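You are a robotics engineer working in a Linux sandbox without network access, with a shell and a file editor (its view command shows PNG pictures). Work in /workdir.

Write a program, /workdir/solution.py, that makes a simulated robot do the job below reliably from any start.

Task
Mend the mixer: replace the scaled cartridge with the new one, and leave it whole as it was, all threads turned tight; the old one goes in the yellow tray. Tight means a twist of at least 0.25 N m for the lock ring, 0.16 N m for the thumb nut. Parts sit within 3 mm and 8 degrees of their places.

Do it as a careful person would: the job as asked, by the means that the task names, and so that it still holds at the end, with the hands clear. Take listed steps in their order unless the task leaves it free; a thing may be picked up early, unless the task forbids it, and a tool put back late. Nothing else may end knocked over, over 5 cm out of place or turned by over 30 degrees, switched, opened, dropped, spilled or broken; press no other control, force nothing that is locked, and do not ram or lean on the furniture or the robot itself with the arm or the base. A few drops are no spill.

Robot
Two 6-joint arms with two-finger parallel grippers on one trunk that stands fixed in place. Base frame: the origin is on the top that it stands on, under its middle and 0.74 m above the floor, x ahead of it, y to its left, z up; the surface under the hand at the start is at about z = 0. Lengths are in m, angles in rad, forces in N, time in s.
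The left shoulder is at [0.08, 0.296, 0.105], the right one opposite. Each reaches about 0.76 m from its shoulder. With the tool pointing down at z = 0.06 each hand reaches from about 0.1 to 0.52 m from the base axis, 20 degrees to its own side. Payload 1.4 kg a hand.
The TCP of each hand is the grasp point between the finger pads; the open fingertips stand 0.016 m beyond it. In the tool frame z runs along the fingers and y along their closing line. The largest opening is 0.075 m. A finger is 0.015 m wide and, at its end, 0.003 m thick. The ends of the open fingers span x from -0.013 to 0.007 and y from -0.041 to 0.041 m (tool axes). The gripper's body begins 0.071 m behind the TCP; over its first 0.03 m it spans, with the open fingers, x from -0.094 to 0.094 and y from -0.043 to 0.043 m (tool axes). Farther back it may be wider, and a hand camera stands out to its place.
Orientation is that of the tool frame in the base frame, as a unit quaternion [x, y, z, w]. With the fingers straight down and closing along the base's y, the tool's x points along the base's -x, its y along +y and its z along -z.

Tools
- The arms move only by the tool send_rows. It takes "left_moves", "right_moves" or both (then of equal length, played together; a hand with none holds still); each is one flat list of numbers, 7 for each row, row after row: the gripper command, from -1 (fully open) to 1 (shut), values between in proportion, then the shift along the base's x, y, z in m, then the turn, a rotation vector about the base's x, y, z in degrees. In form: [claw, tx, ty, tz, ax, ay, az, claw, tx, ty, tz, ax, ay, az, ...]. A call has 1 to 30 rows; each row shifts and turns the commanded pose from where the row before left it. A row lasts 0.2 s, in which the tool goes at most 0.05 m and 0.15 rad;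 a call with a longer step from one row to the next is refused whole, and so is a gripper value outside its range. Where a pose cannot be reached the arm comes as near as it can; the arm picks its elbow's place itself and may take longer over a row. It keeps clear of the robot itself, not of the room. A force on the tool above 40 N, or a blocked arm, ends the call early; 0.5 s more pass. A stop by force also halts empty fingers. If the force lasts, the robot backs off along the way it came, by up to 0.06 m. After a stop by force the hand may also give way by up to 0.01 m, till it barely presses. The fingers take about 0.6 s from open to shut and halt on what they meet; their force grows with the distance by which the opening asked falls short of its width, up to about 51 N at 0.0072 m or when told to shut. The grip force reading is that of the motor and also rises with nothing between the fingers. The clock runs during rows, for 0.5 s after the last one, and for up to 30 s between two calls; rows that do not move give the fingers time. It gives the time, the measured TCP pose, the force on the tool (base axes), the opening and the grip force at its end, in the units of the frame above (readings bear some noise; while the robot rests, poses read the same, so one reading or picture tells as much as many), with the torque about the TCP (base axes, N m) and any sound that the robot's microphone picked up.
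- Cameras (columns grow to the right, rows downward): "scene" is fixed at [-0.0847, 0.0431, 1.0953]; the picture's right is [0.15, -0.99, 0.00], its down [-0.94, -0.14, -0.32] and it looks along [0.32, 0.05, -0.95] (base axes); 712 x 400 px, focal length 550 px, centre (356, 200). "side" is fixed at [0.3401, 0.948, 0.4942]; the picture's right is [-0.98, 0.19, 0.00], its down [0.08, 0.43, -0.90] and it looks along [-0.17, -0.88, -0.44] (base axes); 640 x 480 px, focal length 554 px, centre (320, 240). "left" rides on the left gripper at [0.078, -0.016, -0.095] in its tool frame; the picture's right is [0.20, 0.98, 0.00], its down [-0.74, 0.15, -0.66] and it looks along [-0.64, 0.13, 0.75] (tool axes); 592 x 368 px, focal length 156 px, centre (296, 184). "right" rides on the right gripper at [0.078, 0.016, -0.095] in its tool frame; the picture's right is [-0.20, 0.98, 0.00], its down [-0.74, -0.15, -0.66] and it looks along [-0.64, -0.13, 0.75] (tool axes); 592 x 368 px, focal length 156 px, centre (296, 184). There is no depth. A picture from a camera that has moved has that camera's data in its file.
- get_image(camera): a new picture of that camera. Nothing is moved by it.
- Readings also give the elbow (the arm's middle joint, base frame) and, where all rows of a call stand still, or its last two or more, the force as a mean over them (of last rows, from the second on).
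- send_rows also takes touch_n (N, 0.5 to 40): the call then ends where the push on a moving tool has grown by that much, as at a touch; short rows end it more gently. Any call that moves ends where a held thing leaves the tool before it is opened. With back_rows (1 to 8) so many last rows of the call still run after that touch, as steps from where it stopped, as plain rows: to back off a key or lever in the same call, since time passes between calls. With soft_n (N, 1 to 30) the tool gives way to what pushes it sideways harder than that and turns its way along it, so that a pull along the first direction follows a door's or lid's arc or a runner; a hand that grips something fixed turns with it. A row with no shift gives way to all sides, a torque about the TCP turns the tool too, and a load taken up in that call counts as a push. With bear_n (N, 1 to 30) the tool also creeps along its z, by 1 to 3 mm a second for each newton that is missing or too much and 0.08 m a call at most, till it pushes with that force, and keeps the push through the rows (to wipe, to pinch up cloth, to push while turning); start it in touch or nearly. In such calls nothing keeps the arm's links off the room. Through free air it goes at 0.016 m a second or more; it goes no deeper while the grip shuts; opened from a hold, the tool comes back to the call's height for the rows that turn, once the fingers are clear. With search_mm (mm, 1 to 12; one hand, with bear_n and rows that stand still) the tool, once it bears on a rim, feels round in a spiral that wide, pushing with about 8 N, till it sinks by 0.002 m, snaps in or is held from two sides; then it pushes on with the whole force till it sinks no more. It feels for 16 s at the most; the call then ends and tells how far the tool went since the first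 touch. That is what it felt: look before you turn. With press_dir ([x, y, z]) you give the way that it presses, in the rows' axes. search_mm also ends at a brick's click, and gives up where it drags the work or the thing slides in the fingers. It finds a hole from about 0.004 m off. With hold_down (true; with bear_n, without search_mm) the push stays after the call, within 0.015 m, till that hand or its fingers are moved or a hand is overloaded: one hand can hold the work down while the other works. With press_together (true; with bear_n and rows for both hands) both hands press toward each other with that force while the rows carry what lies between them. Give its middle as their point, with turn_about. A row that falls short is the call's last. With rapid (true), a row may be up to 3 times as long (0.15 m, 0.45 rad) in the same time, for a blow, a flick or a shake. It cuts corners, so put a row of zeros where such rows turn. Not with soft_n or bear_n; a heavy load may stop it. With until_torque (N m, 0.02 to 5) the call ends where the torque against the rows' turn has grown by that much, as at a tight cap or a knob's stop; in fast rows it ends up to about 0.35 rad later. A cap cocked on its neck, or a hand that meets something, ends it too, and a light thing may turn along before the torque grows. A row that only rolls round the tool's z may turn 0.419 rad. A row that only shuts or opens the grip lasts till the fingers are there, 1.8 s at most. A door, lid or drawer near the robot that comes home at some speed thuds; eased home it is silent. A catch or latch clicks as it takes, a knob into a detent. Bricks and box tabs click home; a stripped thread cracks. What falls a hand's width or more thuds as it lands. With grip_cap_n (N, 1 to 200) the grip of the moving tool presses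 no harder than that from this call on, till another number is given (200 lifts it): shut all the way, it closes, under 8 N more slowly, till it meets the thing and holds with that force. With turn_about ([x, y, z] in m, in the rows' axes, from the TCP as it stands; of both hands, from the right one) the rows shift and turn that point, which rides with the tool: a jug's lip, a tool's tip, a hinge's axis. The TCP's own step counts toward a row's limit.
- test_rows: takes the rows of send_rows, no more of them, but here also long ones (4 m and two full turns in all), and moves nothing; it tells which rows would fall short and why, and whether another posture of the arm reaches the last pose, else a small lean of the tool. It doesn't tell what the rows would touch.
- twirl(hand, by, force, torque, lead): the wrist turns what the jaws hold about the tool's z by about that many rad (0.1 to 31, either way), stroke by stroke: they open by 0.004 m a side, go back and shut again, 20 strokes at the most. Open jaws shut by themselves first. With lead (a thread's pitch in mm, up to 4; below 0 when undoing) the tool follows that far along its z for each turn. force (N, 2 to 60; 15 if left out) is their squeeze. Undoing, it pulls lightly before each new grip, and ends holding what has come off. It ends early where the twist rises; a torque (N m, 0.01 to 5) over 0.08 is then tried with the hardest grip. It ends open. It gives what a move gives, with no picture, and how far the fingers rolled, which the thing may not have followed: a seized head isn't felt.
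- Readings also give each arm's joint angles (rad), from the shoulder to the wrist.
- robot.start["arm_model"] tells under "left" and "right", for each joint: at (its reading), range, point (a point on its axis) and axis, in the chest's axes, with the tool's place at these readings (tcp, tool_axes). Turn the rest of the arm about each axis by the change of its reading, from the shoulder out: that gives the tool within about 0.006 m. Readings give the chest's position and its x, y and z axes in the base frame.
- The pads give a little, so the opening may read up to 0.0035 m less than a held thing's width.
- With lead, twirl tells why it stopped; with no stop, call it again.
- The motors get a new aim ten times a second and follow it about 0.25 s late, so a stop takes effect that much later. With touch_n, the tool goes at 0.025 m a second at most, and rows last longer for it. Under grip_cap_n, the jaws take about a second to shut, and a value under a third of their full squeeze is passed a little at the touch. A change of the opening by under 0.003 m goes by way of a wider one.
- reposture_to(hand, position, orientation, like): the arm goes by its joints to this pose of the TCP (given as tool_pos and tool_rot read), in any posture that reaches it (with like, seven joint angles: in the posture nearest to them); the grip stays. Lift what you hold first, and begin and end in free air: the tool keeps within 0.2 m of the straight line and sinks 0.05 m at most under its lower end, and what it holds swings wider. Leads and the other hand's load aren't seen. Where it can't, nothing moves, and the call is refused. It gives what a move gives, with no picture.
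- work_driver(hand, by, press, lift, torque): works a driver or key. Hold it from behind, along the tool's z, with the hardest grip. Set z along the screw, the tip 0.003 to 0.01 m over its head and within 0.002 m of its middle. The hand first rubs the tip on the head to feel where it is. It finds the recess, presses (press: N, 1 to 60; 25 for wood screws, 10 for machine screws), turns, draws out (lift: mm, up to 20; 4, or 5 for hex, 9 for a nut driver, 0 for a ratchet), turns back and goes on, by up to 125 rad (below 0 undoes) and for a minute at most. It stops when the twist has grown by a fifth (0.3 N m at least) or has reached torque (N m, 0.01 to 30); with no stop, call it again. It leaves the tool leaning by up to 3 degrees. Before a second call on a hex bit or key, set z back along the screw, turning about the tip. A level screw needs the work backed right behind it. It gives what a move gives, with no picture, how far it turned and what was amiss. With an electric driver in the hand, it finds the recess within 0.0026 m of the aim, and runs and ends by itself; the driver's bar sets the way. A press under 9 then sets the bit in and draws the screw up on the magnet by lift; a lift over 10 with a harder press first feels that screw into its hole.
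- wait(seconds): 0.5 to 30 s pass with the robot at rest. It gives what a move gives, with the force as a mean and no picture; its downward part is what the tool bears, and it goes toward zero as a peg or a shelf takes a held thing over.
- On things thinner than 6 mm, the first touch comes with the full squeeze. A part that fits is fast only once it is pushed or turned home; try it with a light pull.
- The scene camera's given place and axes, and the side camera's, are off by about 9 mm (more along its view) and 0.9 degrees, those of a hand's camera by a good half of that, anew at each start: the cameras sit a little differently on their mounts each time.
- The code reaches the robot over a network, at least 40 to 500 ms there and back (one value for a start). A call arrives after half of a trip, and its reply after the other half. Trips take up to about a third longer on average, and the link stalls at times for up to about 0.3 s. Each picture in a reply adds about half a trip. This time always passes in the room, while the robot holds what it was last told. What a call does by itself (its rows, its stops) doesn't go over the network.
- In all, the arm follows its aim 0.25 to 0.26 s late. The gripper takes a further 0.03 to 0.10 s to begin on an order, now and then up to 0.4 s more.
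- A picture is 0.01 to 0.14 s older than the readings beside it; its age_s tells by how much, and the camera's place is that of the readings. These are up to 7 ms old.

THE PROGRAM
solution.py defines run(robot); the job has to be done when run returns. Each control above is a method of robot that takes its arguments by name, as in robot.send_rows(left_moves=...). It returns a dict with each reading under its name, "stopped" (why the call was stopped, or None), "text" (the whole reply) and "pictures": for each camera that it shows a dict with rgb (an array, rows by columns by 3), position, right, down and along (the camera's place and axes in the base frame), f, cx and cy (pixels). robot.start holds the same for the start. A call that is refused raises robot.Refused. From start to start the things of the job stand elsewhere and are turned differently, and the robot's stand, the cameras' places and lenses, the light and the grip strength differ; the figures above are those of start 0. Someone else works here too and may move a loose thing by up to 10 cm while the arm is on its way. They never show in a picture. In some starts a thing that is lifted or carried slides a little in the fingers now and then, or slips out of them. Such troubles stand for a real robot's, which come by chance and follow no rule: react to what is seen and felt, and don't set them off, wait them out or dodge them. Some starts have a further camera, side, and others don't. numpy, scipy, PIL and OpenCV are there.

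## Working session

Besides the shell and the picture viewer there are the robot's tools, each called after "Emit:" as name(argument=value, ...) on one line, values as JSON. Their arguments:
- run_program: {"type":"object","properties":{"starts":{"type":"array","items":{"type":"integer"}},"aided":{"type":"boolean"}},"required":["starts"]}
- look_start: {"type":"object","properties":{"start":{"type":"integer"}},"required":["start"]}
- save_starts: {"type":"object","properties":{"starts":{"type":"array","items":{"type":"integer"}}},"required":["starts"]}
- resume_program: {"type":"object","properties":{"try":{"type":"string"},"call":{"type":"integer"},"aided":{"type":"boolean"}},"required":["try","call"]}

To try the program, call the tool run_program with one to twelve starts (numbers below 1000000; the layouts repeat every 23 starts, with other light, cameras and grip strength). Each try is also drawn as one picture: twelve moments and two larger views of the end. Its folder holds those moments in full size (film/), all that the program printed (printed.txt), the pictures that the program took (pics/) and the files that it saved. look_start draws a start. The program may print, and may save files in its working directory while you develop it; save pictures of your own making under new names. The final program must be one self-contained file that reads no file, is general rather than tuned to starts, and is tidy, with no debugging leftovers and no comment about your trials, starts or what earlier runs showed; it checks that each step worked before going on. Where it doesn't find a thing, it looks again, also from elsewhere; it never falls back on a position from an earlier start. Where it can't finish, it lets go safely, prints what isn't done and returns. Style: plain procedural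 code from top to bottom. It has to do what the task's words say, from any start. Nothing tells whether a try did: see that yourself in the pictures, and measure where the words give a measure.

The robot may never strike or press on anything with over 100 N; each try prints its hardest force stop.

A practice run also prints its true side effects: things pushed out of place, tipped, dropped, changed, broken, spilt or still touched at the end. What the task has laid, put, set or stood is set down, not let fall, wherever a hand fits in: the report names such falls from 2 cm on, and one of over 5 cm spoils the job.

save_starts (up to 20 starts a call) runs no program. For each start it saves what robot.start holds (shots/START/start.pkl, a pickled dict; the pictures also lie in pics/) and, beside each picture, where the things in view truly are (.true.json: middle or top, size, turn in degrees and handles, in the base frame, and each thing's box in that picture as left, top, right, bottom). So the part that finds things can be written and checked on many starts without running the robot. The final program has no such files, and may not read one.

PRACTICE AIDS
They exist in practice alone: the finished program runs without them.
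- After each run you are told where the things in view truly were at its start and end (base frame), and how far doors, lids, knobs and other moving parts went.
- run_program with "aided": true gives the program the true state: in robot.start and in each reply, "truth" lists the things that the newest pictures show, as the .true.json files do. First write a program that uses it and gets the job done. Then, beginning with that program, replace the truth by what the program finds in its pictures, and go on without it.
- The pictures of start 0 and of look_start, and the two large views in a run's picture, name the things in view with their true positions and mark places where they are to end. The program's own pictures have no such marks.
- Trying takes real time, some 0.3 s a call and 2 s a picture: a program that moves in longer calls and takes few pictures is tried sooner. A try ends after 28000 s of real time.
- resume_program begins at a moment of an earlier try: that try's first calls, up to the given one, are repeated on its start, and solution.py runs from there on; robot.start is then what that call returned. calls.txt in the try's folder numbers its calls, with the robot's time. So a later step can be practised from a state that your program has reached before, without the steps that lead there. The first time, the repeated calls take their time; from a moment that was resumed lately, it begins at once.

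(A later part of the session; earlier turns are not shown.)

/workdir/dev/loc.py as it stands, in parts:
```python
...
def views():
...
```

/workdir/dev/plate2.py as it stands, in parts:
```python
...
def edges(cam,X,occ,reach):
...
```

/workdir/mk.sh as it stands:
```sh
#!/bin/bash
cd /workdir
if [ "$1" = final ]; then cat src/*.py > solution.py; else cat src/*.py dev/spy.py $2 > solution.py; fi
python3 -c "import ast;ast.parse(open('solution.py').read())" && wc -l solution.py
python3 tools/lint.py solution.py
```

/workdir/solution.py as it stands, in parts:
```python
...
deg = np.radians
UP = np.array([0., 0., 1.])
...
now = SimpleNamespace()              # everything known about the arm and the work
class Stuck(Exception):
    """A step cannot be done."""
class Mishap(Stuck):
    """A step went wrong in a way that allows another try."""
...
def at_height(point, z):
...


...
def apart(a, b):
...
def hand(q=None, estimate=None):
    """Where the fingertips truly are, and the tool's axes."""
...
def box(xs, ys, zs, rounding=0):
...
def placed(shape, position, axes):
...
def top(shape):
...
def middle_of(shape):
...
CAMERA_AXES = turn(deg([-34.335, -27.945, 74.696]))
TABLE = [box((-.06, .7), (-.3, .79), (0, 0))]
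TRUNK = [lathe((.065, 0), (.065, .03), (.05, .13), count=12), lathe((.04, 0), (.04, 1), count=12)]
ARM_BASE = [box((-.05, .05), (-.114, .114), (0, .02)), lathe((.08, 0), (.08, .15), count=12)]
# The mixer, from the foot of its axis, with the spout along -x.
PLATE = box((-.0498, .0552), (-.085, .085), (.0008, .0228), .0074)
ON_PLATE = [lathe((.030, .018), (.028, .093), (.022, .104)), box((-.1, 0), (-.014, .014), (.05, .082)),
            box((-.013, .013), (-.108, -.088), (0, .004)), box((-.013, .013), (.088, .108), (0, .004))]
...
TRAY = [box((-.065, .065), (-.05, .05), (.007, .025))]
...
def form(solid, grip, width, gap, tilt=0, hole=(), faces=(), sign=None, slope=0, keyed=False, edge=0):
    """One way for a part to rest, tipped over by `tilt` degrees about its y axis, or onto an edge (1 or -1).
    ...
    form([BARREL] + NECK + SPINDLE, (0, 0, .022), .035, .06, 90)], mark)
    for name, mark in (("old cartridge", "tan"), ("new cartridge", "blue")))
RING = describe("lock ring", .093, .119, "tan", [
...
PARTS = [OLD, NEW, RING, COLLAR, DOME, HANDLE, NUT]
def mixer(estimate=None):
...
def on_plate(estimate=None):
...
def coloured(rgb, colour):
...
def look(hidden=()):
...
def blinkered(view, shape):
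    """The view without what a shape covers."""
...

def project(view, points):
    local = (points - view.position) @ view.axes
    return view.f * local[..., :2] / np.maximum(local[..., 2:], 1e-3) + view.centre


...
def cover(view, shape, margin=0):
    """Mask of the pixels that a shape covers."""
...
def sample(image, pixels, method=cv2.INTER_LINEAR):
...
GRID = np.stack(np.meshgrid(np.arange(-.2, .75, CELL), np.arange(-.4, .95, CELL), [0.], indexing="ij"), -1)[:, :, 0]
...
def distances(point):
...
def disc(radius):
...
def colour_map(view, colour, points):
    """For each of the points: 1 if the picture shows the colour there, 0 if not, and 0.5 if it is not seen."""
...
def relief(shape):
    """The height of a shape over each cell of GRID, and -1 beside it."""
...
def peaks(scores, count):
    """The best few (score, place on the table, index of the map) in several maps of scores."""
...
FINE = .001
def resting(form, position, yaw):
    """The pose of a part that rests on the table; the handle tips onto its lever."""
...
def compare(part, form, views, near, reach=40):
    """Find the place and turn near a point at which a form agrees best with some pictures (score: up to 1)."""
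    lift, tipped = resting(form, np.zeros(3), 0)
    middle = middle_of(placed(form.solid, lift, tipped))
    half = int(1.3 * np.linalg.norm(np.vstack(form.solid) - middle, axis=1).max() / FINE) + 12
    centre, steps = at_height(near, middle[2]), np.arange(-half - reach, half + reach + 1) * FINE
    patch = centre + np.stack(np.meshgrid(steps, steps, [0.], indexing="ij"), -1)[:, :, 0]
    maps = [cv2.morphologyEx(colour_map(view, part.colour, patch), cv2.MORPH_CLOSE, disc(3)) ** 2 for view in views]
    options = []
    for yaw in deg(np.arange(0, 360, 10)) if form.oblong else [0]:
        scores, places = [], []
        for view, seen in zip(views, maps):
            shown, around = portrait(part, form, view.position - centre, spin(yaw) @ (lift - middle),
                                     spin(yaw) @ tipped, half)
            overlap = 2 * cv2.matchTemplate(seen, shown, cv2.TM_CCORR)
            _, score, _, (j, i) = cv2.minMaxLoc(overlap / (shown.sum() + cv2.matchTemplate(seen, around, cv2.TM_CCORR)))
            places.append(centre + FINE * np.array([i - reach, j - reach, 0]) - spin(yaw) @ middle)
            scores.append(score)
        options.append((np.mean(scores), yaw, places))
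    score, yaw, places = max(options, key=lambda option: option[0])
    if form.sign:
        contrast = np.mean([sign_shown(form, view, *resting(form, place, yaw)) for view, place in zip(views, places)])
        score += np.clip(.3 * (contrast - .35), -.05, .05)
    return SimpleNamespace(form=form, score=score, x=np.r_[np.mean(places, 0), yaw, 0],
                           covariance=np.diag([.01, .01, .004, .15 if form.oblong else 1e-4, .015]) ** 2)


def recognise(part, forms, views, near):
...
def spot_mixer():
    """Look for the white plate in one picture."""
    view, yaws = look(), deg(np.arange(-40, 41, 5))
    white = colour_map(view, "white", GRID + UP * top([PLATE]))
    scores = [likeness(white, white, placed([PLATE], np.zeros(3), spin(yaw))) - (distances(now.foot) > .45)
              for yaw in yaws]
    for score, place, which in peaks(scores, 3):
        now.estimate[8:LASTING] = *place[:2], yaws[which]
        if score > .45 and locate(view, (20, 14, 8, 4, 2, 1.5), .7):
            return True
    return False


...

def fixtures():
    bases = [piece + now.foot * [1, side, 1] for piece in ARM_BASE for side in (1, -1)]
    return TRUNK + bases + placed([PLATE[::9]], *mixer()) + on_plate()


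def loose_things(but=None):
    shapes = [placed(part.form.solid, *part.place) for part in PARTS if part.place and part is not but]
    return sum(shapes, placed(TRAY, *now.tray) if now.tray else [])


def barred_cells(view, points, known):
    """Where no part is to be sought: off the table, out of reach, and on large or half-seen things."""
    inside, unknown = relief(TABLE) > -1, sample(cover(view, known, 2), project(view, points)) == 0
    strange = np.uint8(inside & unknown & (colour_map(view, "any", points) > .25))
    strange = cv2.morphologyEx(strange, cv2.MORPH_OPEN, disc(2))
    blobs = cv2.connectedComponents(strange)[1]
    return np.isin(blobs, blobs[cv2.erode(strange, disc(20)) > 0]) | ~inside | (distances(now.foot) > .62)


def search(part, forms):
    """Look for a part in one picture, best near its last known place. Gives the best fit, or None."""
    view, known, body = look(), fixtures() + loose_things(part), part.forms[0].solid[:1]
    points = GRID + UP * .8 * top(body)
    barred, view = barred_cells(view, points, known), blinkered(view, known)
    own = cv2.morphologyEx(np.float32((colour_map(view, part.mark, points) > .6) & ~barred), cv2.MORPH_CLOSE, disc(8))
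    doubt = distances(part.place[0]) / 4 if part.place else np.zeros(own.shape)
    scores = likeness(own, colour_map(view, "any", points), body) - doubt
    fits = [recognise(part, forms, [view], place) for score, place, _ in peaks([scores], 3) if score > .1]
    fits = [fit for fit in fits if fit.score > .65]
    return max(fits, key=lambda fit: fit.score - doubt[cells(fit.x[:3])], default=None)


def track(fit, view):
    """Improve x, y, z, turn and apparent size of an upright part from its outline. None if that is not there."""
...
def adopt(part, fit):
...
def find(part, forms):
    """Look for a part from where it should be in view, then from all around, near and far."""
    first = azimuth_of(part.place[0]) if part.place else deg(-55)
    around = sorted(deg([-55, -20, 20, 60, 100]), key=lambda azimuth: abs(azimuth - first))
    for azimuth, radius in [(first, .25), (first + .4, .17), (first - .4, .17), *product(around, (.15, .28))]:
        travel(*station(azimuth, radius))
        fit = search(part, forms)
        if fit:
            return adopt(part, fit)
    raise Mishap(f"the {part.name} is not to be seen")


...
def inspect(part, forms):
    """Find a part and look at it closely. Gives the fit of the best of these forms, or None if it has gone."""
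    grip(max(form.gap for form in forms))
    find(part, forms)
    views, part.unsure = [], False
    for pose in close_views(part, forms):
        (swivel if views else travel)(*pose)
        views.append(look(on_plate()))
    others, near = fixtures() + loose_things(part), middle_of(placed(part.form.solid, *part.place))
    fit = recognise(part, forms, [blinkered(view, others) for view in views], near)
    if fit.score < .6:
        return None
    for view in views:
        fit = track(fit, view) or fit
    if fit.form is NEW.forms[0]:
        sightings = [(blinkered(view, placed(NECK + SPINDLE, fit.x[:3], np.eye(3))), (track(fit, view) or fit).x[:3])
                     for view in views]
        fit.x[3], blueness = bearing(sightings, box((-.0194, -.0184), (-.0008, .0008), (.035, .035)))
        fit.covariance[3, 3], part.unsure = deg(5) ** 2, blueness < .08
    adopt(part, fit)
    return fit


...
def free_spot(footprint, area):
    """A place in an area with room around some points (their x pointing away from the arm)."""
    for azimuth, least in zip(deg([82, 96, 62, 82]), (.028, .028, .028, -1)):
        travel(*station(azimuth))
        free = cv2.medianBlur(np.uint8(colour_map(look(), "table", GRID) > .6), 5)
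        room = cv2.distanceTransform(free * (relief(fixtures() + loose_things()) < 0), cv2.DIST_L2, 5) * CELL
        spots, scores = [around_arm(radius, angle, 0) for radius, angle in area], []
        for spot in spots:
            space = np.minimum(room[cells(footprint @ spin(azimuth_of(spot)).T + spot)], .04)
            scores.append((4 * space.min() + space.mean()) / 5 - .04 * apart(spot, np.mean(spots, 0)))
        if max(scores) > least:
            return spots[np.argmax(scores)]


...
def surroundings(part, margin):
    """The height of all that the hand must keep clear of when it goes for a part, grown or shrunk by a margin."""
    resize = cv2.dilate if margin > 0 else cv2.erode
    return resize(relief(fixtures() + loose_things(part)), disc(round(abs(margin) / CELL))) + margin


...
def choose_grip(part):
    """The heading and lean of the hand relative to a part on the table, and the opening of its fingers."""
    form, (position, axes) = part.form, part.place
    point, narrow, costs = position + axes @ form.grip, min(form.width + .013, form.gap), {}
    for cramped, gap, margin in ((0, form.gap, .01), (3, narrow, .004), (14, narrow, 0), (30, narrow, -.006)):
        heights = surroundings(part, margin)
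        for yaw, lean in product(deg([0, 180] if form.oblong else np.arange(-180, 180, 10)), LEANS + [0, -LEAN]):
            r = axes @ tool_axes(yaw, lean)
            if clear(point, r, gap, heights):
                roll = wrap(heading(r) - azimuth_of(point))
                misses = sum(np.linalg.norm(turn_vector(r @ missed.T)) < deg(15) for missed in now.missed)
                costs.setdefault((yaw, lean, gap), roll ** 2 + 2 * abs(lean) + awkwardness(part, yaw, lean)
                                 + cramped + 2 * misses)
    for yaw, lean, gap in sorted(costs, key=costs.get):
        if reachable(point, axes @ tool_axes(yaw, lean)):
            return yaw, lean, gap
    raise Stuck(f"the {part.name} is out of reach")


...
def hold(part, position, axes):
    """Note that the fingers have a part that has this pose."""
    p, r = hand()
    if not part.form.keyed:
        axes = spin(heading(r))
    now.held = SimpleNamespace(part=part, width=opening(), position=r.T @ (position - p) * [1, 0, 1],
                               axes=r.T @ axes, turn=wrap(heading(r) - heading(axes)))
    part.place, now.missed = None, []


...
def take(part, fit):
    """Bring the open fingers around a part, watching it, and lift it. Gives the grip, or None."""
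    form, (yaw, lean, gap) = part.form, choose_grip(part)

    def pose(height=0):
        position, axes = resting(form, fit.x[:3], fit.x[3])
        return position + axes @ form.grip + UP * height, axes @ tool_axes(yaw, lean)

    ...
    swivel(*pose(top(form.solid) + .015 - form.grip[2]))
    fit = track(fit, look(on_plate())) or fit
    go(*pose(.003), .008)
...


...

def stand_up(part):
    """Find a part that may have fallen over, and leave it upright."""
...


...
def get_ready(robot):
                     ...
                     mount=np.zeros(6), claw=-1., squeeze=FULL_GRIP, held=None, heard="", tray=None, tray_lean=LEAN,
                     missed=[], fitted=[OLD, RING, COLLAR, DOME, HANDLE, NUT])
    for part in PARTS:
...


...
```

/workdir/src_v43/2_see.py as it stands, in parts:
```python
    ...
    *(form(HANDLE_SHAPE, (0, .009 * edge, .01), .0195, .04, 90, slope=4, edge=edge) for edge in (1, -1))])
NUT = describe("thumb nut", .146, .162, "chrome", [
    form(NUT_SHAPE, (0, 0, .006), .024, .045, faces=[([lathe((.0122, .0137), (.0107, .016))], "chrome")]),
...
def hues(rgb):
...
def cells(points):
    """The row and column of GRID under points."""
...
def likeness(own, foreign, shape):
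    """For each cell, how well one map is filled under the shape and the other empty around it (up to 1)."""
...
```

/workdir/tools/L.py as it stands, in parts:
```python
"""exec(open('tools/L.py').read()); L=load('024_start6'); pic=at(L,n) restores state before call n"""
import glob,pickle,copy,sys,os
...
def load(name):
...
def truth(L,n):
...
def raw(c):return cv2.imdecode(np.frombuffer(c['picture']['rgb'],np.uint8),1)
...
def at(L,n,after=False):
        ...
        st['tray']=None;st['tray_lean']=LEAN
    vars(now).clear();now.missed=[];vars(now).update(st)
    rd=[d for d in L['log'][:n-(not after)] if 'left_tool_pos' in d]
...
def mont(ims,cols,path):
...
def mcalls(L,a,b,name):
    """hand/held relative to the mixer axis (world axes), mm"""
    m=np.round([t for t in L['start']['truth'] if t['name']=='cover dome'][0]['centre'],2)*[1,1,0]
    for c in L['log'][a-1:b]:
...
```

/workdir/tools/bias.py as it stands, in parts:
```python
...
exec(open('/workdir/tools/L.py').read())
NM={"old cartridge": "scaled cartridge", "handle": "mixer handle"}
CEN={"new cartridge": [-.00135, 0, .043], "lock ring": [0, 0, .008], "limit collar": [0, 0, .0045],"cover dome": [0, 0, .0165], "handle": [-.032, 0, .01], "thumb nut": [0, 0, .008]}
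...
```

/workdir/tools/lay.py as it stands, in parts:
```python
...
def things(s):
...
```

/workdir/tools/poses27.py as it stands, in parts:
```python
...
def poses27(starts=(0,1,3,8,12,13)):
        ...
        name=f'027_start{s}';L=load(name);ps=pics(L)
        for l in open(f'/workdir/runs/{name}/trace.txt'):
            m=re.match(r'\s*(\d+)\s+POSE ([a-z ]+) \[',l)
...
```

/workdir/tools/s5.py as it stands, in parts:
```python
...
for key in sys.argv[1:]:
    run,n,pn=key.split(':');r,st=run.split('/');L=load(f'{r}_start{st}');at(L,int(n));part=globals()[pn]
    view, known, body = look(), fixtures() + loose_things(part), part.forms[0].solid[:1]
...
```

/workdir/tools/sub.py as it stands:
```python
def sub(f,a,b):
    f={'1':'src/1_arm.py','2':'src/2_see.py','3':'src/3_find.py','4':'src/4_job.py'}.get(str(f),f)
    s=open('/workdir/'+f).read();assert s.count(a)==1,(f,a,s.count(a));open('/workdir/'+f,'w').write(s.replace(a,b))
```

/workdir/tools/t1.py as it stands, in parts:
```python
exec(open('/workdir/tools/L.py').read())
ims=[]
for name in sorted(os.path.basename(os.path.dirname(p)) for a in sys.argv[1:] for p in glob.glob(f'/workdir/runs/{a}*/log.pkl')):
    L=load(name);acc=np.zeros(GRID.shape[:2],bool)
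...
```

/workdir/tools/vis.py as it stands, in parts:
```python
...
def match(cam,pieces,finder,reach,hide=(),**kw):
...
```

View /workdir/v/a.png

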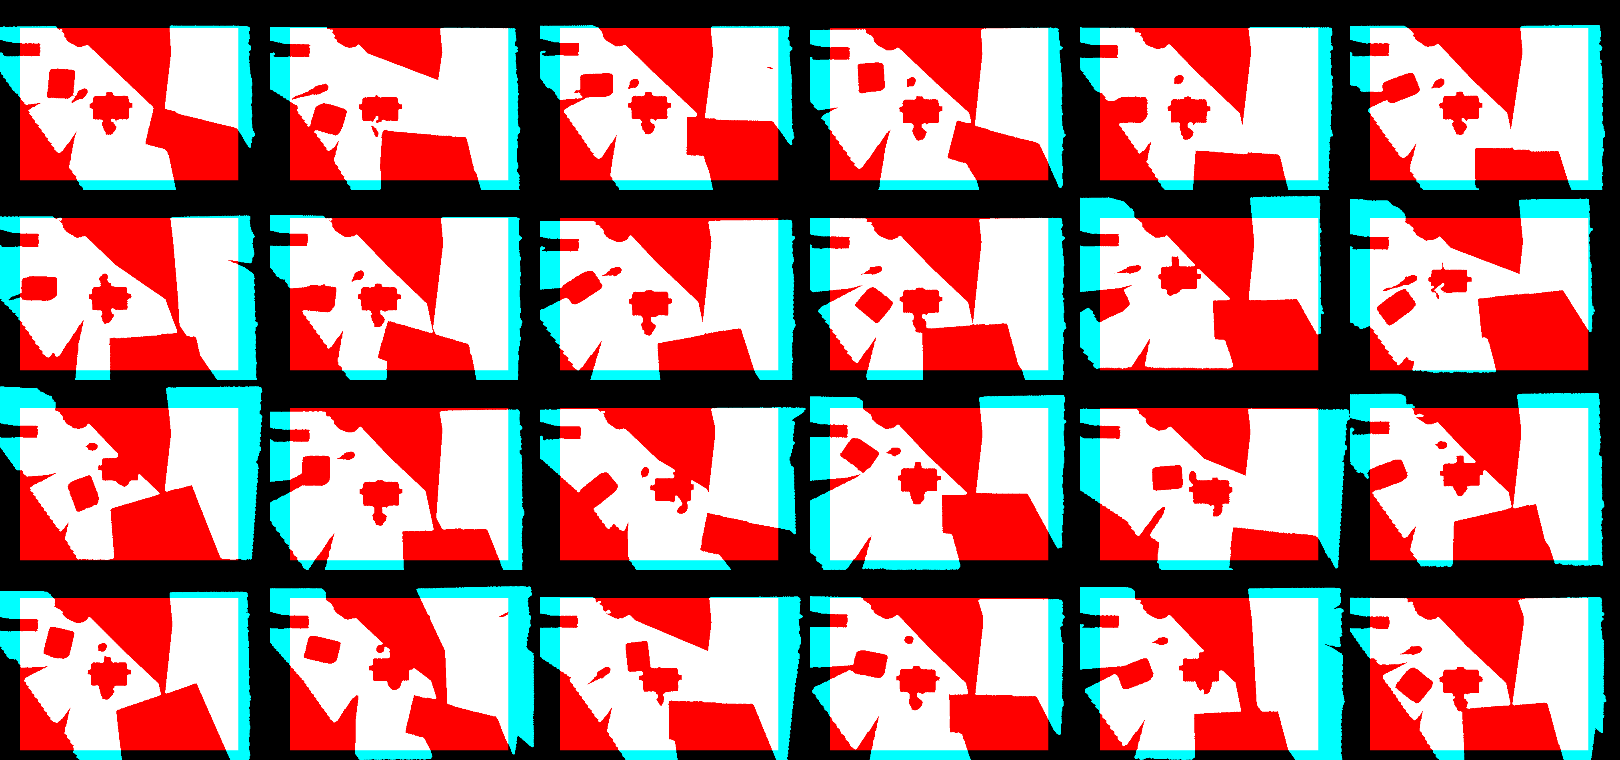

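```bash
cd /workdir && python3 - <<'E'
exec(open('tools/sub.py').read())
sub(2,'''TABLE = [box((-.06, .7), (-.3, .79), (0, 0))]
''','''MID_TABLE = [box((0, .7), (-.25, .72), (0, 0))]
''')
sub(2,'''PLATE = box((-.0498, .0552), (-.085, .085), (.0008, .0228), .0074)
''','''PLATE_TOP = .0228
PLATE = box((-.0498, .0552), (-.085, .085), (.0008, PLATE_TOP), .0074)
''')
sub(2,'''def project(view, points):''','''def repainted(view, mask):
    """The view with some pixels given the table's colour."""
    return SimpleNamespace(**{**vars(view), "rgb": np.where(mask[..., None], np.float32(1), view.rgb)})


def project(view, points):''')
sub(2,'''    centre, steps = at_height(near, middle[2]), np.arange(-half - reach, half + reach + 1) * FINE''',
'''    centre, steps = near + UP * middle[2], np.arange(-half - reach, half + reach + 1) * FINE''')
sub(3,'''GRID + UP * top([PLATE]))''','''GRID + UP * PLATE_TOP)''')
sub(3,'''def fixtures():
    bases = [piece + now.foot * [1, side, 1] for piece in ARM_BASE for side in (1, -1)]
    return TRUNK + bases + placed([PLATE[::9]], *mixer()) + on_plate()


def loose_things(but=None):
    shapes = [placed(part.form.solid, *part.place) for part in PARTS if part.place and part is not but]
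    return sum(shapes, placed(TRAY, *now.tray) if now.tray else [])


def barred_cells(view, points, known):
    """Where no part is to be sought: off the table, out of reach, and on large or half-seen things."""
    inside, unknown = relief(TABLE) > -1, sample(cover(view, known, 2), project(view, points)) == 0
    strange = np.uint8(inside & unknown & (colour_map(view, "any", points) > .25))
    strange = cv2.morphologyEx(strange, cv2.MORPH_OPEN, disc(2))
    blobs = cv2.connectedComponents(strange)[1]
    return np.isin(blobs, blobs[cv2.erode(strange, disc(20)) > 0]) | ~inside | (distances(now.foot) > .62)


def search(part, forms):
    """Look for a part in one picture, best near its last known place. Gives the best fit, or None."""
    view, known, body = look(), fixtures() + loose_things(part), part.forms[0].solid[:1]
    points = GRID + UP * .8 * top(body)
    barred, view = barred_cells(view, points, known), blinkered(view, known)
''','''def floor_of(part):
    """The height of what a part rests on: the table, or the mixer's plate if it has fallen there."""
    return PLATE_TOP * (part.place[0][2] > .015)


def known_things(but=None, floor=0):
    """The shapes of all that is known to stand on a floor, except for one part."""
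    shapes = TRUNK + [piece + now.foot * [1, side, 1] for piece in ARM_BASE for side in (1, -1)] + on_plate()
    shapes += [] if floor else placed([PLATE[::9]], *mixer())
    shapes += placed(TRAY, *now.tray) if now.tray else []
    return sum((placed(part.form.solid, *part.place) for part in PARTS if part.place and part is not but), shapes)


def beyond_table(view):
    """Mask of what a picture shows past the table's edges."""
    table = cv2.morphologyEx(np.uint8(coloured(view.rgb, "table")), cv2.MORPH_OPEN, disc(2))
    rim = max(cv2.findContours(table, cv2.RETR_EXTERNAL, cv2.CHAIN_APPROX_SIMPLE)[0], key=cv2.contourArea)
    within = cv2.fillConvexPoly(np.zeros_like(table), cv2.convexHull(rim), 1)
    return (cv2.erode(within, disc(2)) | cover(view, MID_TABLE)) == 0


def bare_plate(view):
    """Mask of the plate where nothing lies on it."""
    plate = placed([PLATE], *mixer())
    shown = view.rgb[cover(view, plate) > cover(view, view.hidden + on_plate())]
    tint = view.rgb / (np.median(shown, 0) if len(shown) else 1)
    return (cover(view, plate, 3) > 0) & coloured(tint, "table") & (tint[..., 1] > .55)


def look_at(part):
    view = look(on_plate())
    return repainted(view, bare_plate(view)) if floor_of(part) else view


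def barred_cells(view, points, known):
    """Where no part is to be sought: on large or half-seen things, out of reach, and where a search has failed."""
    unknown = sample(cover(view, known, 2), project(view, points)) == 0
    strange = cv2.morphologyEx(np.uint8(unknown & (colour_map(view, "any", points) > .25)), cv2.MORPH_OPEN, disc(2))
    blobs = cv2.connectedComponents(strange)[1]
    barred = np.isin(blobs, blobs[cv2.erode(strange, disc(20)) > 0]) | (distances(now.foot) > .62)
    return np.any([barred] + [distances(spot) < .03 for spot in now.decoys], 0)


def search(part, forms, view, floor):
    """Look for a part in one picture, best near its last known place. Gives the best fit, or None."""
    view = repainted(view, bare_plate(view) if floor else beyond_table(view))
    known, body = known_things(part, floor), part.forms[0].solid[:1]
    points = GRID + UP * (floor + .8 * top(body))
    barred, view = barred_cells(view, points, known), blinkered(view, known)
    barred |= relief(placed([PLATE], *mixer())) + 1 < floor
''')
sub(3,'''    fits = [recognise(part, forms, [view], place) for score, place, _ in peaks([scores], 3) if score > .1]''',
'''    fits = [recognise(part, forms, [view], place + UP * floor) for score, place, _ in peaks([scores], 3) if score > .1]''')
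sub(3,'''        fit = search(part, forms)
        if fit:
            return adopt(part, fit)
''','''        view = look()
        fit = search(part, forms, view, 0) or search(part, forms, view, PLATE_TOP)
        if fit:
            return adopt(part, fit)
    now.decoys = []
''')
sub(3,'''        views.append(look(on_plate()))
    others, near = fixtures() + loose_things(part), middle_of(placed(part.form.solid, *part.place))
    fit = recognise(part, forms, [blinkered(view, others) for view in views], near)
''','''        views.append(look_at(part))
    fit = recognise(part, forms, [blinkered(view, known_things(part, near[2])) for view in views], near)
''')
sub(3,'''    views, part.unsure = [], False
''','''    near = at_height(middle_of(placed(part.form.solid, *part.place)), floor_of(part))
    views, part.unsure = [], near[2] > 0
    now.decoys.append(near)
''')
sub(3,'''    if fit.score < .6:
        return None
''','''    if fit.score < .6:
        return None
    now.decoys.pop()
''')
sub(3,'''        fit.covariance[3, 3], part.unsure = deg(5) ** 2, blueness < .08
''','''        fit.covariance[3, 3], part.unsure = deg(5) ** 2, part.unsure or blueness < .08
''')
sub(3,'''relief(fixtures() + loose_things()) < 0''','''relief(known_things()) < 0''')
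sub(3,'''relief(fixtures() + loose_things(part)), disc''','''relief(known_things(part, floor_of(part))), disc''')
sub(3,'''    raise Stuck(f"the {part.name} is out of reach")''','''    raise Mishap(f"the {part.name} is out of reach")''')
sub(4,'''    part.place, now.missed = None, []''','''    part.place, now.missed, now.decoys = None, [], []''')
sub(4,'''    fit = track(fit, look(on_plate())) or fit''','''    fit = track(fit, look_at(part)) or fit''')
sub(4,'''track(fit, look(on_plate()))''','''track(fit, look_at(part))''')
sub(4,'''missed=[], fitted''','''missed=[], decoys=[], fitted''')
sub('tools/L.py',"now.missed=[];","now.missed=[];now.decoys=[];")
E
./mk.sh final; cp final_v43.py solution.py
cat > tools/t2.py <<'E'
"""old vs new search on all logged search pictures: t2.py half RUN..."""
exec(open('/workdir/tools/L.py').read())
import re
NM={"old cartridge": "scaled cartridge", "handle": "mixer handle"}
half=int(sys.argv[1])
names=sorted(os.path.basename(os.path.dirname(p)) for a in sys.argv[2:] for p in glob.glob(f'/workdir/runs/{a}*/log.pkl'))
for name in names[half::2]:
    L=load(name);tr=open(f'/workdir/runs/{name}/trace.txt').read().split('\n')
    m=np.round([t for t in L['start']['truth'] if t['name']=='cover dome'][0]['centre'],2)*[1,1,0]
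    seen=set()
    for l in tr:
        g=re.match(r'\s*(\d+)\s+search (none ?)?(.*?)(/| \[|$)',l)
        if not g:continue
        n=int(g[1]);c=L['by'][n]
        if 'picture' not in c:continue
        if g[3]:part=[p for p in PARTS if p.name==g[3]][0]
        else:continue
        at(L,n);t=truth(L,n).get(NM.get(part.name,part.name))
        key=(part.name,tuple(np.round(hand()[0]/.02)),tuple(np.round(np.array(t['centre'])/.004)))
        if key in seen:continue
        seen.add(key)
        forms=part.forms if 'stand_up' in c['stack'] else part.forms[:1]
        true=np.array(t['centre'])+(mixer()[0]-m);v=look();out=[]
        old=re.search(r'true-est \[(.*?)\]',l);old='none' if g[2] else ('ok' if np.hypot(*np.array(old[1].split(','),float)[:2])<30 else 'WRONG') if old else '?'
        for floor in (0,PLATE_TOP):
            f=search(part,forms,v,floor)
            if not f:out.append('none');continue
            p=middle_of(placed(f.form.solid,*resting(f.form,f.x[:3],f.x[3])))
            out.append(('ok' if apart(p,true)<.035 else 'WRONG%s'%p[:2].round(2).tolist()).replace(' ','')+':%.2f'%f.score)
        print(name,n,part.name.replace(' ','_'),'old',old,'new',*out,'true',true.round(3).tolist(),t['tilt'],flush=True)
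E
(python3 tools/t2.py 0 042 041 > v/t2a.txt 2>&1 & python3 tools/t2.py 1 042 041 > v/t2b.txt 2>&1; wait); cat v/t2a.txt v/t2b.txt | awk '{split($7,a,":");split($8,b,":");print $5,substr(a[1],1,5),substr(b[1],1,5)}' | sort | uniq -c
```

```text
1605 solution.py
undefined: [] unused: []
      4 WRONG WRONG none
      3 WRONG none none
      1 WRONG ok none
    123 none none none
     37 none none ok
      2 ok none none
    199 ok ok none
```

```bash
cd /workdir && cat v/t2a.txt v/t2b.txt | grep -v "old ok new ok" | sort -k1,1 -k2,2n | cut -c1-150 | awk '{k=$1" "$3; if($5=="none"&&$7=="none"&&$8=="none"){c[k]++; last[k]=$0} else print} END{for(k in c)print "NONE",c[k],last[k]}'
```

```text
041_start2029 419 lock_ring old WRONG new ok:0.79 none true [0.122, 0.748, 0.008] 0
042_start2049 164 thumb_nut old WRONG new WRONG[0.61,0.19]:0.71 none true [0.107, 0.304, 0.012] 87
042_start2049 193 thumb_nut old WRONG new WRONG[0.62,0.2]:0.70 none true [0.107, 0.304, 0.012] 87
042_start2051 470 old_cartridge old WRONG new none none true [0.277, 0.075, 0.047] 0
042_start2052 125 thumb_nut old none new none ok:0.74 true [0.284, 0.196, 0.03] 0
042_start2052 137 thumb_nut old none new none ok:0.75 true [0.284, 0.196, 0.03] 0
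042_start2052 167 thumb_nut old none new none ok:0.76 true [0.284, 0.196, 0.03] 0
042_start2052 179 thumb_nut old none new none ok:0.76 true [0.284, 0.196, 0.03] 0
042_start2054 411 lock_ring old none new none ok:0.89 true [0.311, 0.276, 0.03] 0
042_start2054 414 lock_ring old none new none ok:0.89 true [0.311, 0.276, 0.03] 0
042_start2054 417 lock_ring old none new none ok:0.87 true [0.311, 0.276, 0.03] 0
042_start2054 420 lock_ring old none new none ok:0.87 true [0.311, 0.276, 0.03] 0
042_start2054 423 lock_ring old none new none ok:0.89 true [0.311, 0.276, 0.03] 0
042_start2054 426 lock_ring old none new none ok:0.87 true [0.311, 0.276, 0.03] 0
042_start2054 432 lock_ring old none new none ok:0.88 true [0.311, 0.276, 0.03] 0
042_start2054 453 lock_ring old none new none ok:0.89 true [0.311, 0.276, 0.03] 0
042_start2054 456 lock_ring old none new none ok:0.88 true [0.311, 0.276, 0.03] 0
042_start2054 462 lock_ring old none new none ok:0.87 true [0.311, 0.276, 0.03] 0
042_start2054 465 lock_ring old none new none ok:0.90 true [0.311, 0.276, 0.03] 0
042_start2054 495 lock_ring old none new none ok:0.88 true [0.311, 0.276, 0.03] 0
042_start2054 501 lock_ring old none new none ok:0.87 true [0.311, 0.276, 0.03] 0
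042_start2054 516 lock_ring old none new none ok:0.88 true [0.311, 0.276, 0.03] 0
042_start2054 636 lock_ring old none new none ok:0.87 true [0.311, 0.276, 0.03] 0
042_start2057 469 old_cartridge old ok new none none true [0.133, 0.733, 0.043] 0
042_start2058 815 limit_collar old ok new none none true [-0.011, 0.738, 0.005] 0
042_start2065 408 old_cartridge old WRONG new WRONG[0.32,-0.19]:0.68 none true [0.423, -0.106, 0.018] 90
042_start2066 332 limit_collar old none new none ok:0.89 true [0.351, 0.208, 0.027] 0
042_start2066 335 limit_collar old none new none ok:0.89 true [0.351, 0.208, 0.027] 0
042_start2066 338 limit_collar old none new none ok:0.83 true [0.351, 0.208, 0.027] 0
042_start2066 341 limit_collar old none new none ok:0.82 true [0.351, 0.208, 0.027] 0
042_start2066 344 limit_collar old none new none ok:0.92 true [0.351, 0.208, 0.027] 0
042_start2066 347 limit_collar old none new none ok:0.87 true [0.351, 0.208, 0.027] 0
042_start2066 353 limit_collar old none new none ok:0.84 true [0.351, 0.208, 0.027] 0
042_start2066 356 limit_collar old none new none ok:0.90 true [0.351, 0.208, 0.027] 0
042_start2066 374 limit_collar old none new none ok:0.89 true [0.351, 0.208, 0.027] 0
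042_start2066 380 limit_collar old none new none ok:0.81 true [0.351, 0.208, 0.027] 0
042_start2066 398 limit_collar old none new none ok:0.90 true [0.351, 0.208, 0.027] 0
042_start2066 419 limit_collar old none new none ok:0.88 true [0.351, 0.208, 0.027] 0
042_start2066 431 limit_collar old none new none ok:0.87 true [0.351, 0.208, 0.027] 0
042_start2066 437 limit_collar old none new none ok:0.85 true [0.351, 0.208, 0.027] 0
042_start2066 440 limit_collar old none new none ok:0.90 true [0.351, 0.208, 0.027] 0
042_start2066 470 limit_collar old none new none ok:0.91 true [0.351, 0.208, 0.027] 0
042_start2066 482 limit_collar old none new none ok:0.91 true [0.351, 0.208, 0.027] 0
042_start2066 548 limit_collar old none new none ok:0.83 true [0.351, 0.208, 0.027] 0
042_start2068 160 thumb_nut old WRONG new none none true [0.361, 0.247, 0.008] 180
042_start2068 178 thumb_nut old WRONG new none none true [0.361, 0.247, 0.008] 180
042_start2068 199 thumb_nut old WRONG new WRONG[0.4,0.79]:0.72 none true [0.361, 0.247, 0.008] 180
NONE 5 041_start2032 372 new_cartridge old none new none none true [0.299, -0.065, 0.043] 0
NONE 1 041_start2031 723 thumb_nut old none new none none true [0.154, 0.702, 0.008] 0
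NONE 2 042_start2058 154 handle old none new none none true [0.236, 0.321, 0.01] 180
NONE 27 042_start2055 313 thumb_nut old none new none none true [0.324, 0.276, 0.03] 0
NONE 4 042_start2051 467 old_cartridge old none new none none true [0.277, 0.075, 0.047] 0
NONE 25 042_start2052 329 thumb_nut old none new none none true [0.284, 0.196, 0.03] 0
NONE 10 042_start2066 410 limit_collar old none new none none true [0.351, 0.208, 0.027] 0
NONE 2 042_start2066 250 handle old none new none none true [0.333, 0.3, 0.007] 11
NONE 13 042_start2049 187 thumb_nut old none new none none true [0.107, 0.304, 0.012] 87
NONE 16 042_start2068 247 thumb_nut old none new none none true [0.361, 0.247, 0.008] 180
NONE 14 042_start2054 612 lock_ring old none new none none true [0.311, 0.276, 0.03] 0
NONE 4 042_start2050 220 cover_dome old none new none none true [0.323, 0.266, 0.017] 180
```

```bash
cd /workdir && cat > tools/t3.py <<'E'
"""why does search fail: run/start:n:PART:floor(0/1)"""
exec(open('/workdir/tools/L.py').read())
NM={"old cartridge": "scaled cartridge", "handle": "mixer handle"}
ims=[]
for key in sys.argv[1:]:
    run,n,pn,fl=key.split(':');r,st=run.split('/');L=load(f'{r}_start{st}');n=int(n);at(L,n);part=globals()[pn];floor=PLATE_TOP*int(fl)
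    m=np.round([t for t in L['start']['truth'] if t['name']=='cover dome'][0]['centre'],2)*[1,1,0]
    true=np.array(truth(L,n)[NM.get(part.name,part.name)]['centre'])+(mixer()[0]-m)
    view=look();view = repainted(view, bare_plate(view) if floor else beyond_table(view))
    known, body = known_things(part, floor), part.forms[0].solid[:1]
    points = GRID + UP * (floor+.8 * top(body))
    barred, view = barred_cells(view, points, known), blinkered(view, known)
    raw_=colour_map(view, part.mark, points)
    own = cv2.morphologyEx(np.float32((raw_ > .6) & ~barred), cv2.MORPH_CLOSE, disc(8))
    doubt = distances(part.place[0]) / 4
    other=colour_map(view, "any", points)
    scores = likeness(own, other, body) - doubt
    print(key,part.place[0],true,[(round(float(s),2),p[:2].round(3).tolist(),round(recognise(part,part.forms,[view],p+UP*floor).score,2)) for s,p,_ in peaks([scores],3)],'at true',round(recognise(part,part.forms,[view],at_height(true,floor)).score,2))
    i,j=cells(true);im=np.uint8(255*np.dstack([barred,raw_,other]))[max(i-50,0):i+50,j-50:j+50]
    u,v=project(view,true).astype(int);u=np.clip(u,50,540);v=np.clip(v,50,315)
    a=cv2.resize(raw(L['by'][n])[...,::-1][v-50:v+50,u-50:u+50],None,fx=3,fy=3,interpolation=cv2.INTER_CUBIC)
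    b=np.uint8(np.clip(view.rgb*110,0,255))[...,::-1].copy();b[cover(view,view.hidden,2)>0]//=2
    b=cv2.resize(b[v-50:v+50,u-50:u+50],None,fx=3,fy=3,interpolation=0)
    cv2.putText(a,key,(4,16),0,.5,(0,255,255),1)
    ims+=[a,b,cv2.resize(im,None,fx=3,fy=3,interpolation=0)]
mont(ims,6,'/workdir/v/a.png')
E
grep -h "2055.*nut" v/t2?.txt | awk '{printf $2" "}'; echo; grep -h "2068.*nut" v/t2?.txt | awk '{printf $2" "}'; echo
python3 tools/t3.py 042/2057:469:OLD:0 042/2058:815:COLLAR:0 042/2052:125:NUT:1 042/2052:128:NUT:1 042/2068:160:NUT:0 042/2068:199:NUT:0
```

```text
133 136 139 142 145 148 151 154 157 160 163 166 169 175 178 184 190 193 196 199 208 211 217 223 247 286 313 
127 130 133 136 139 142 145 148 151 154 157 160 172 175 178 193 196 199 247 
042/2057:469:OLD:0 [0.1351 0.7362 0.0044] [0.1329 0.7332 0.043 ] [(-0.02, [0.088, 0.782], np.float64(0.82)), (-0.02, [0.092, 0.802], np.float64(0.85)), (-0.02, [0.078, 0.716], np.float64(0.74))] at true 0.91
042/2058:815:COLLAR:0 [0.0509 0.7275 0.    ] [-0.011   0.7385  0.005 ] [(-0.0, [0.05, 0.728], np.float64(0.24)), (-0.0, [0.052, 0.708], np.float64(0.26)), (-0.01, [0.068, 0.738], np.float64(0.32))] at true 0.75
042/2052:125:NUT:1 [0.2985 0.22   0.    ] [0.2841 0.1961 0.03  ] [(0.66, [0.286, 0.19], np.float64(0.74)), (0.17, [0.304, 0.18], np.float64(0.73)), (0.03, [0.288, 0.21], np.float64(0.73))] at true 0.73
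042/2052:128:NUT:1 [0.2985 0.22   0.    ] [0.2841 0.1961 0.03  ] [(0.04, [0.246, 0.256], np.float64(0.37)), (-0.0, [0.298, 0.22], np.float64(0.36)), (-0.0, [0.318, 0.218], np.float64(0.35))] at true 0.37
042/2068:160:NUT:0 [0.2718 0.1488 0.    ] [0.3607 0.2466 0.008 ] [(0.07, [0.426, 0.786], np.float64(0.79)), (0.05, [-0.15, 0.428], np.float64(0.45)), (0.0, [-0.15, 0.406], np.float64(0.41))] at true 0.22
042/2068:199:NUT:0 [-0.033  0.782  0.   ] [0.3607 0.2466 0.008 ] [(0.15, [-0.158, 0.628], np.float64(0.43)), (0.1, [0.43, 0.784], np.float64(0.72)), (0.08, [-0.152, 0.608], np.float64(0.44))] at true 0.22
```

View /workdir/v/a.png

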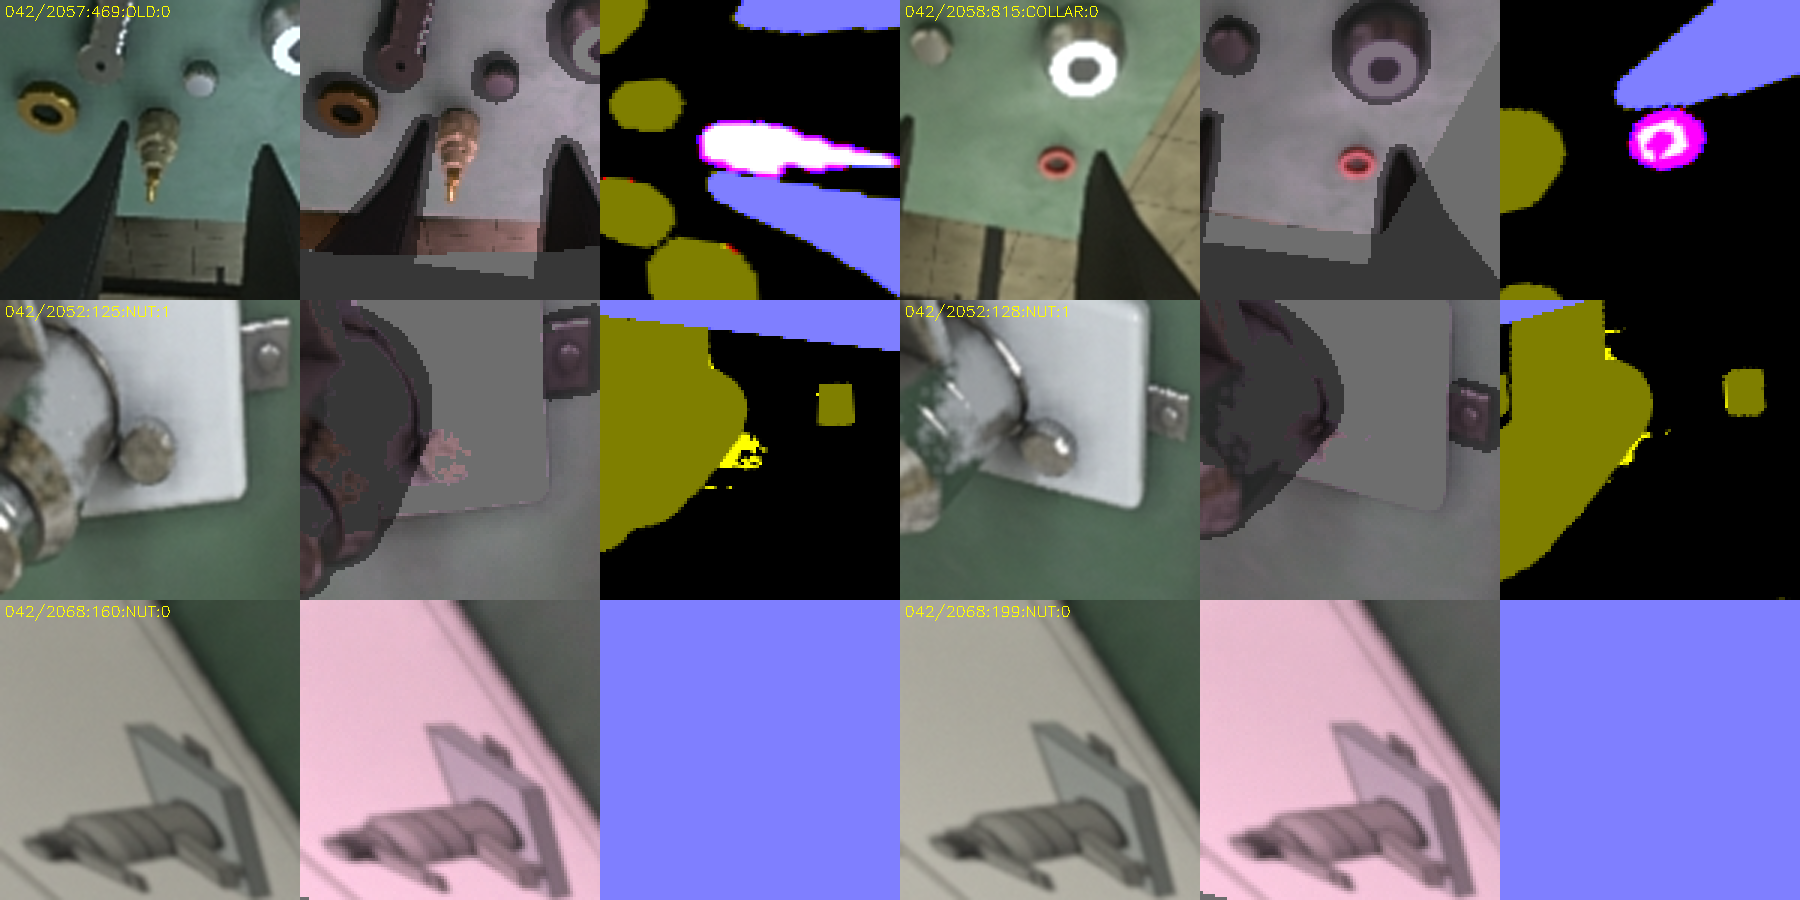

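```bash
cd /workdir && cat > tools/t4.py <<'E'
exec(open('/workdir/tools/L.py').read())
ims=[]
for key in sys.argv[1:]:
    run,n=key.split(':');r,st=run.split('/');L=load(f'{r}_start{st}');n=int(n);at(L,n)
    m=np.round([t for t in L['start']['truth'] if t['name']=='cover dome'][0]['centre'],2)*[1,1,0]
    true=np.array(truth(L,n)['thumb nut']['centre'])+(mixer()[0]-m)
    view=look();plate = placed([PLATE], *mixer())
    shown = view.rgb[cover(view, plate) > cover(view, view.hidden + on_plate())]
    if not len(shown):continue
    tint=view.rgb/np.median(shown,0);red,blue,light=hues(tint)
    u,v=project(view,true).astype(int)
    if not(0<u<592 and 0<v<368):continue
    print(key,[round(float(np.median(a[v-2:v+3,u-2:u+3])),2) for a in (red,blue,light)],np.median(shown,0))
    u=np.clip(u,50,540);v=np.clip(v,50,315)
    a=cv2.resize(raw(L['by'][n])[...,::-1][v-50:v+50,u-50:u+50],None,fx=2.5,fy=2.5,interpolation=cv2.INTER_CUBIC)
    b=np.uint8(np.clip(np.dstack([128+600*(red-blue),128+600*(red-blue),255*light*.9]),0,255));b[cover(view,view.hidden+on_plate(),2)>0]//=2
    b=cv2.resize(b[v-50:v+50,u-50:u+50],None,fx=2.5,fy=2.5,interpolation=0)
    cv2.putText(a,key,(4,16),0,.5,(0,255,255),1)
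    ims+=[a,b]
mont(ims,8,'/workdir/v/a.png')
E
python3 tools/t4.py $(for n in 133 136 139 142 145 148 151 154 157 160 163 166 169; do echo 042/2055:$n; done) $(for n in 125 128 131 134 137 140 143 146 149 152 ; do echo 042/2052:$n; done)
```

```text
042/2055:133 [0.05, -0.13, 0.66] [2.1163 1.7681 2.1416]
042/2055:136 [0.04, -0.06, 0.69] [1.9309 1.6084 1.9279]
042/2055:139 [0.04, -0.12, 0.76] [1.883  1.5452 1.8683]
042/2055:142 [0.04, -0.09, 0.8] [1.7897 1.4719 1.765 ]
042/2055:145 [0.05, -0.12, 0.68] [2.0526 1.715  2.0709]
042/2055:148 [0.05, -0.12, 0.63] [2.0015 1.6688 1.9953]
042/2055:151 [0.05, -0.14, 0.54] [1.925  1.6056 1.9446]
042/2055:154 [0.05, -0.09, 0.8] [1.7988 1.4773 1.7867]
042/2055:157 [0.06, -0.11, 0.79] [1.9398 1.6121 1.9231]
042/2052:125 [0.05, -0.12, 0.52] [2.4104 2.0127 2.4358]
042/2052:128 [0.05, -0.09, 0.62] [2.1744 1.8017 2.1881]
042/2052:131 [0.03, -0.04, 0.67] [2.1866 1.8082 2.1781]
042/2052:134 [0.03, -0.05, 0.67] [2.2499 1.8684 2.241 ]
042/2052:137 [0.05, -0.07, 0.27] [2.3859 1.9975 2.4238]
042/2052:140 [0.05, -0.07, 0.66] [2.0508 1.7011 2.0384]
042/2052:143 [0.04, -0.13, 0.64] [2.2404 1.8638 2.2485]
042/2052:146 [0.04, -0.07, 0.68] [1.9716 1.6468 1.9772]
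```

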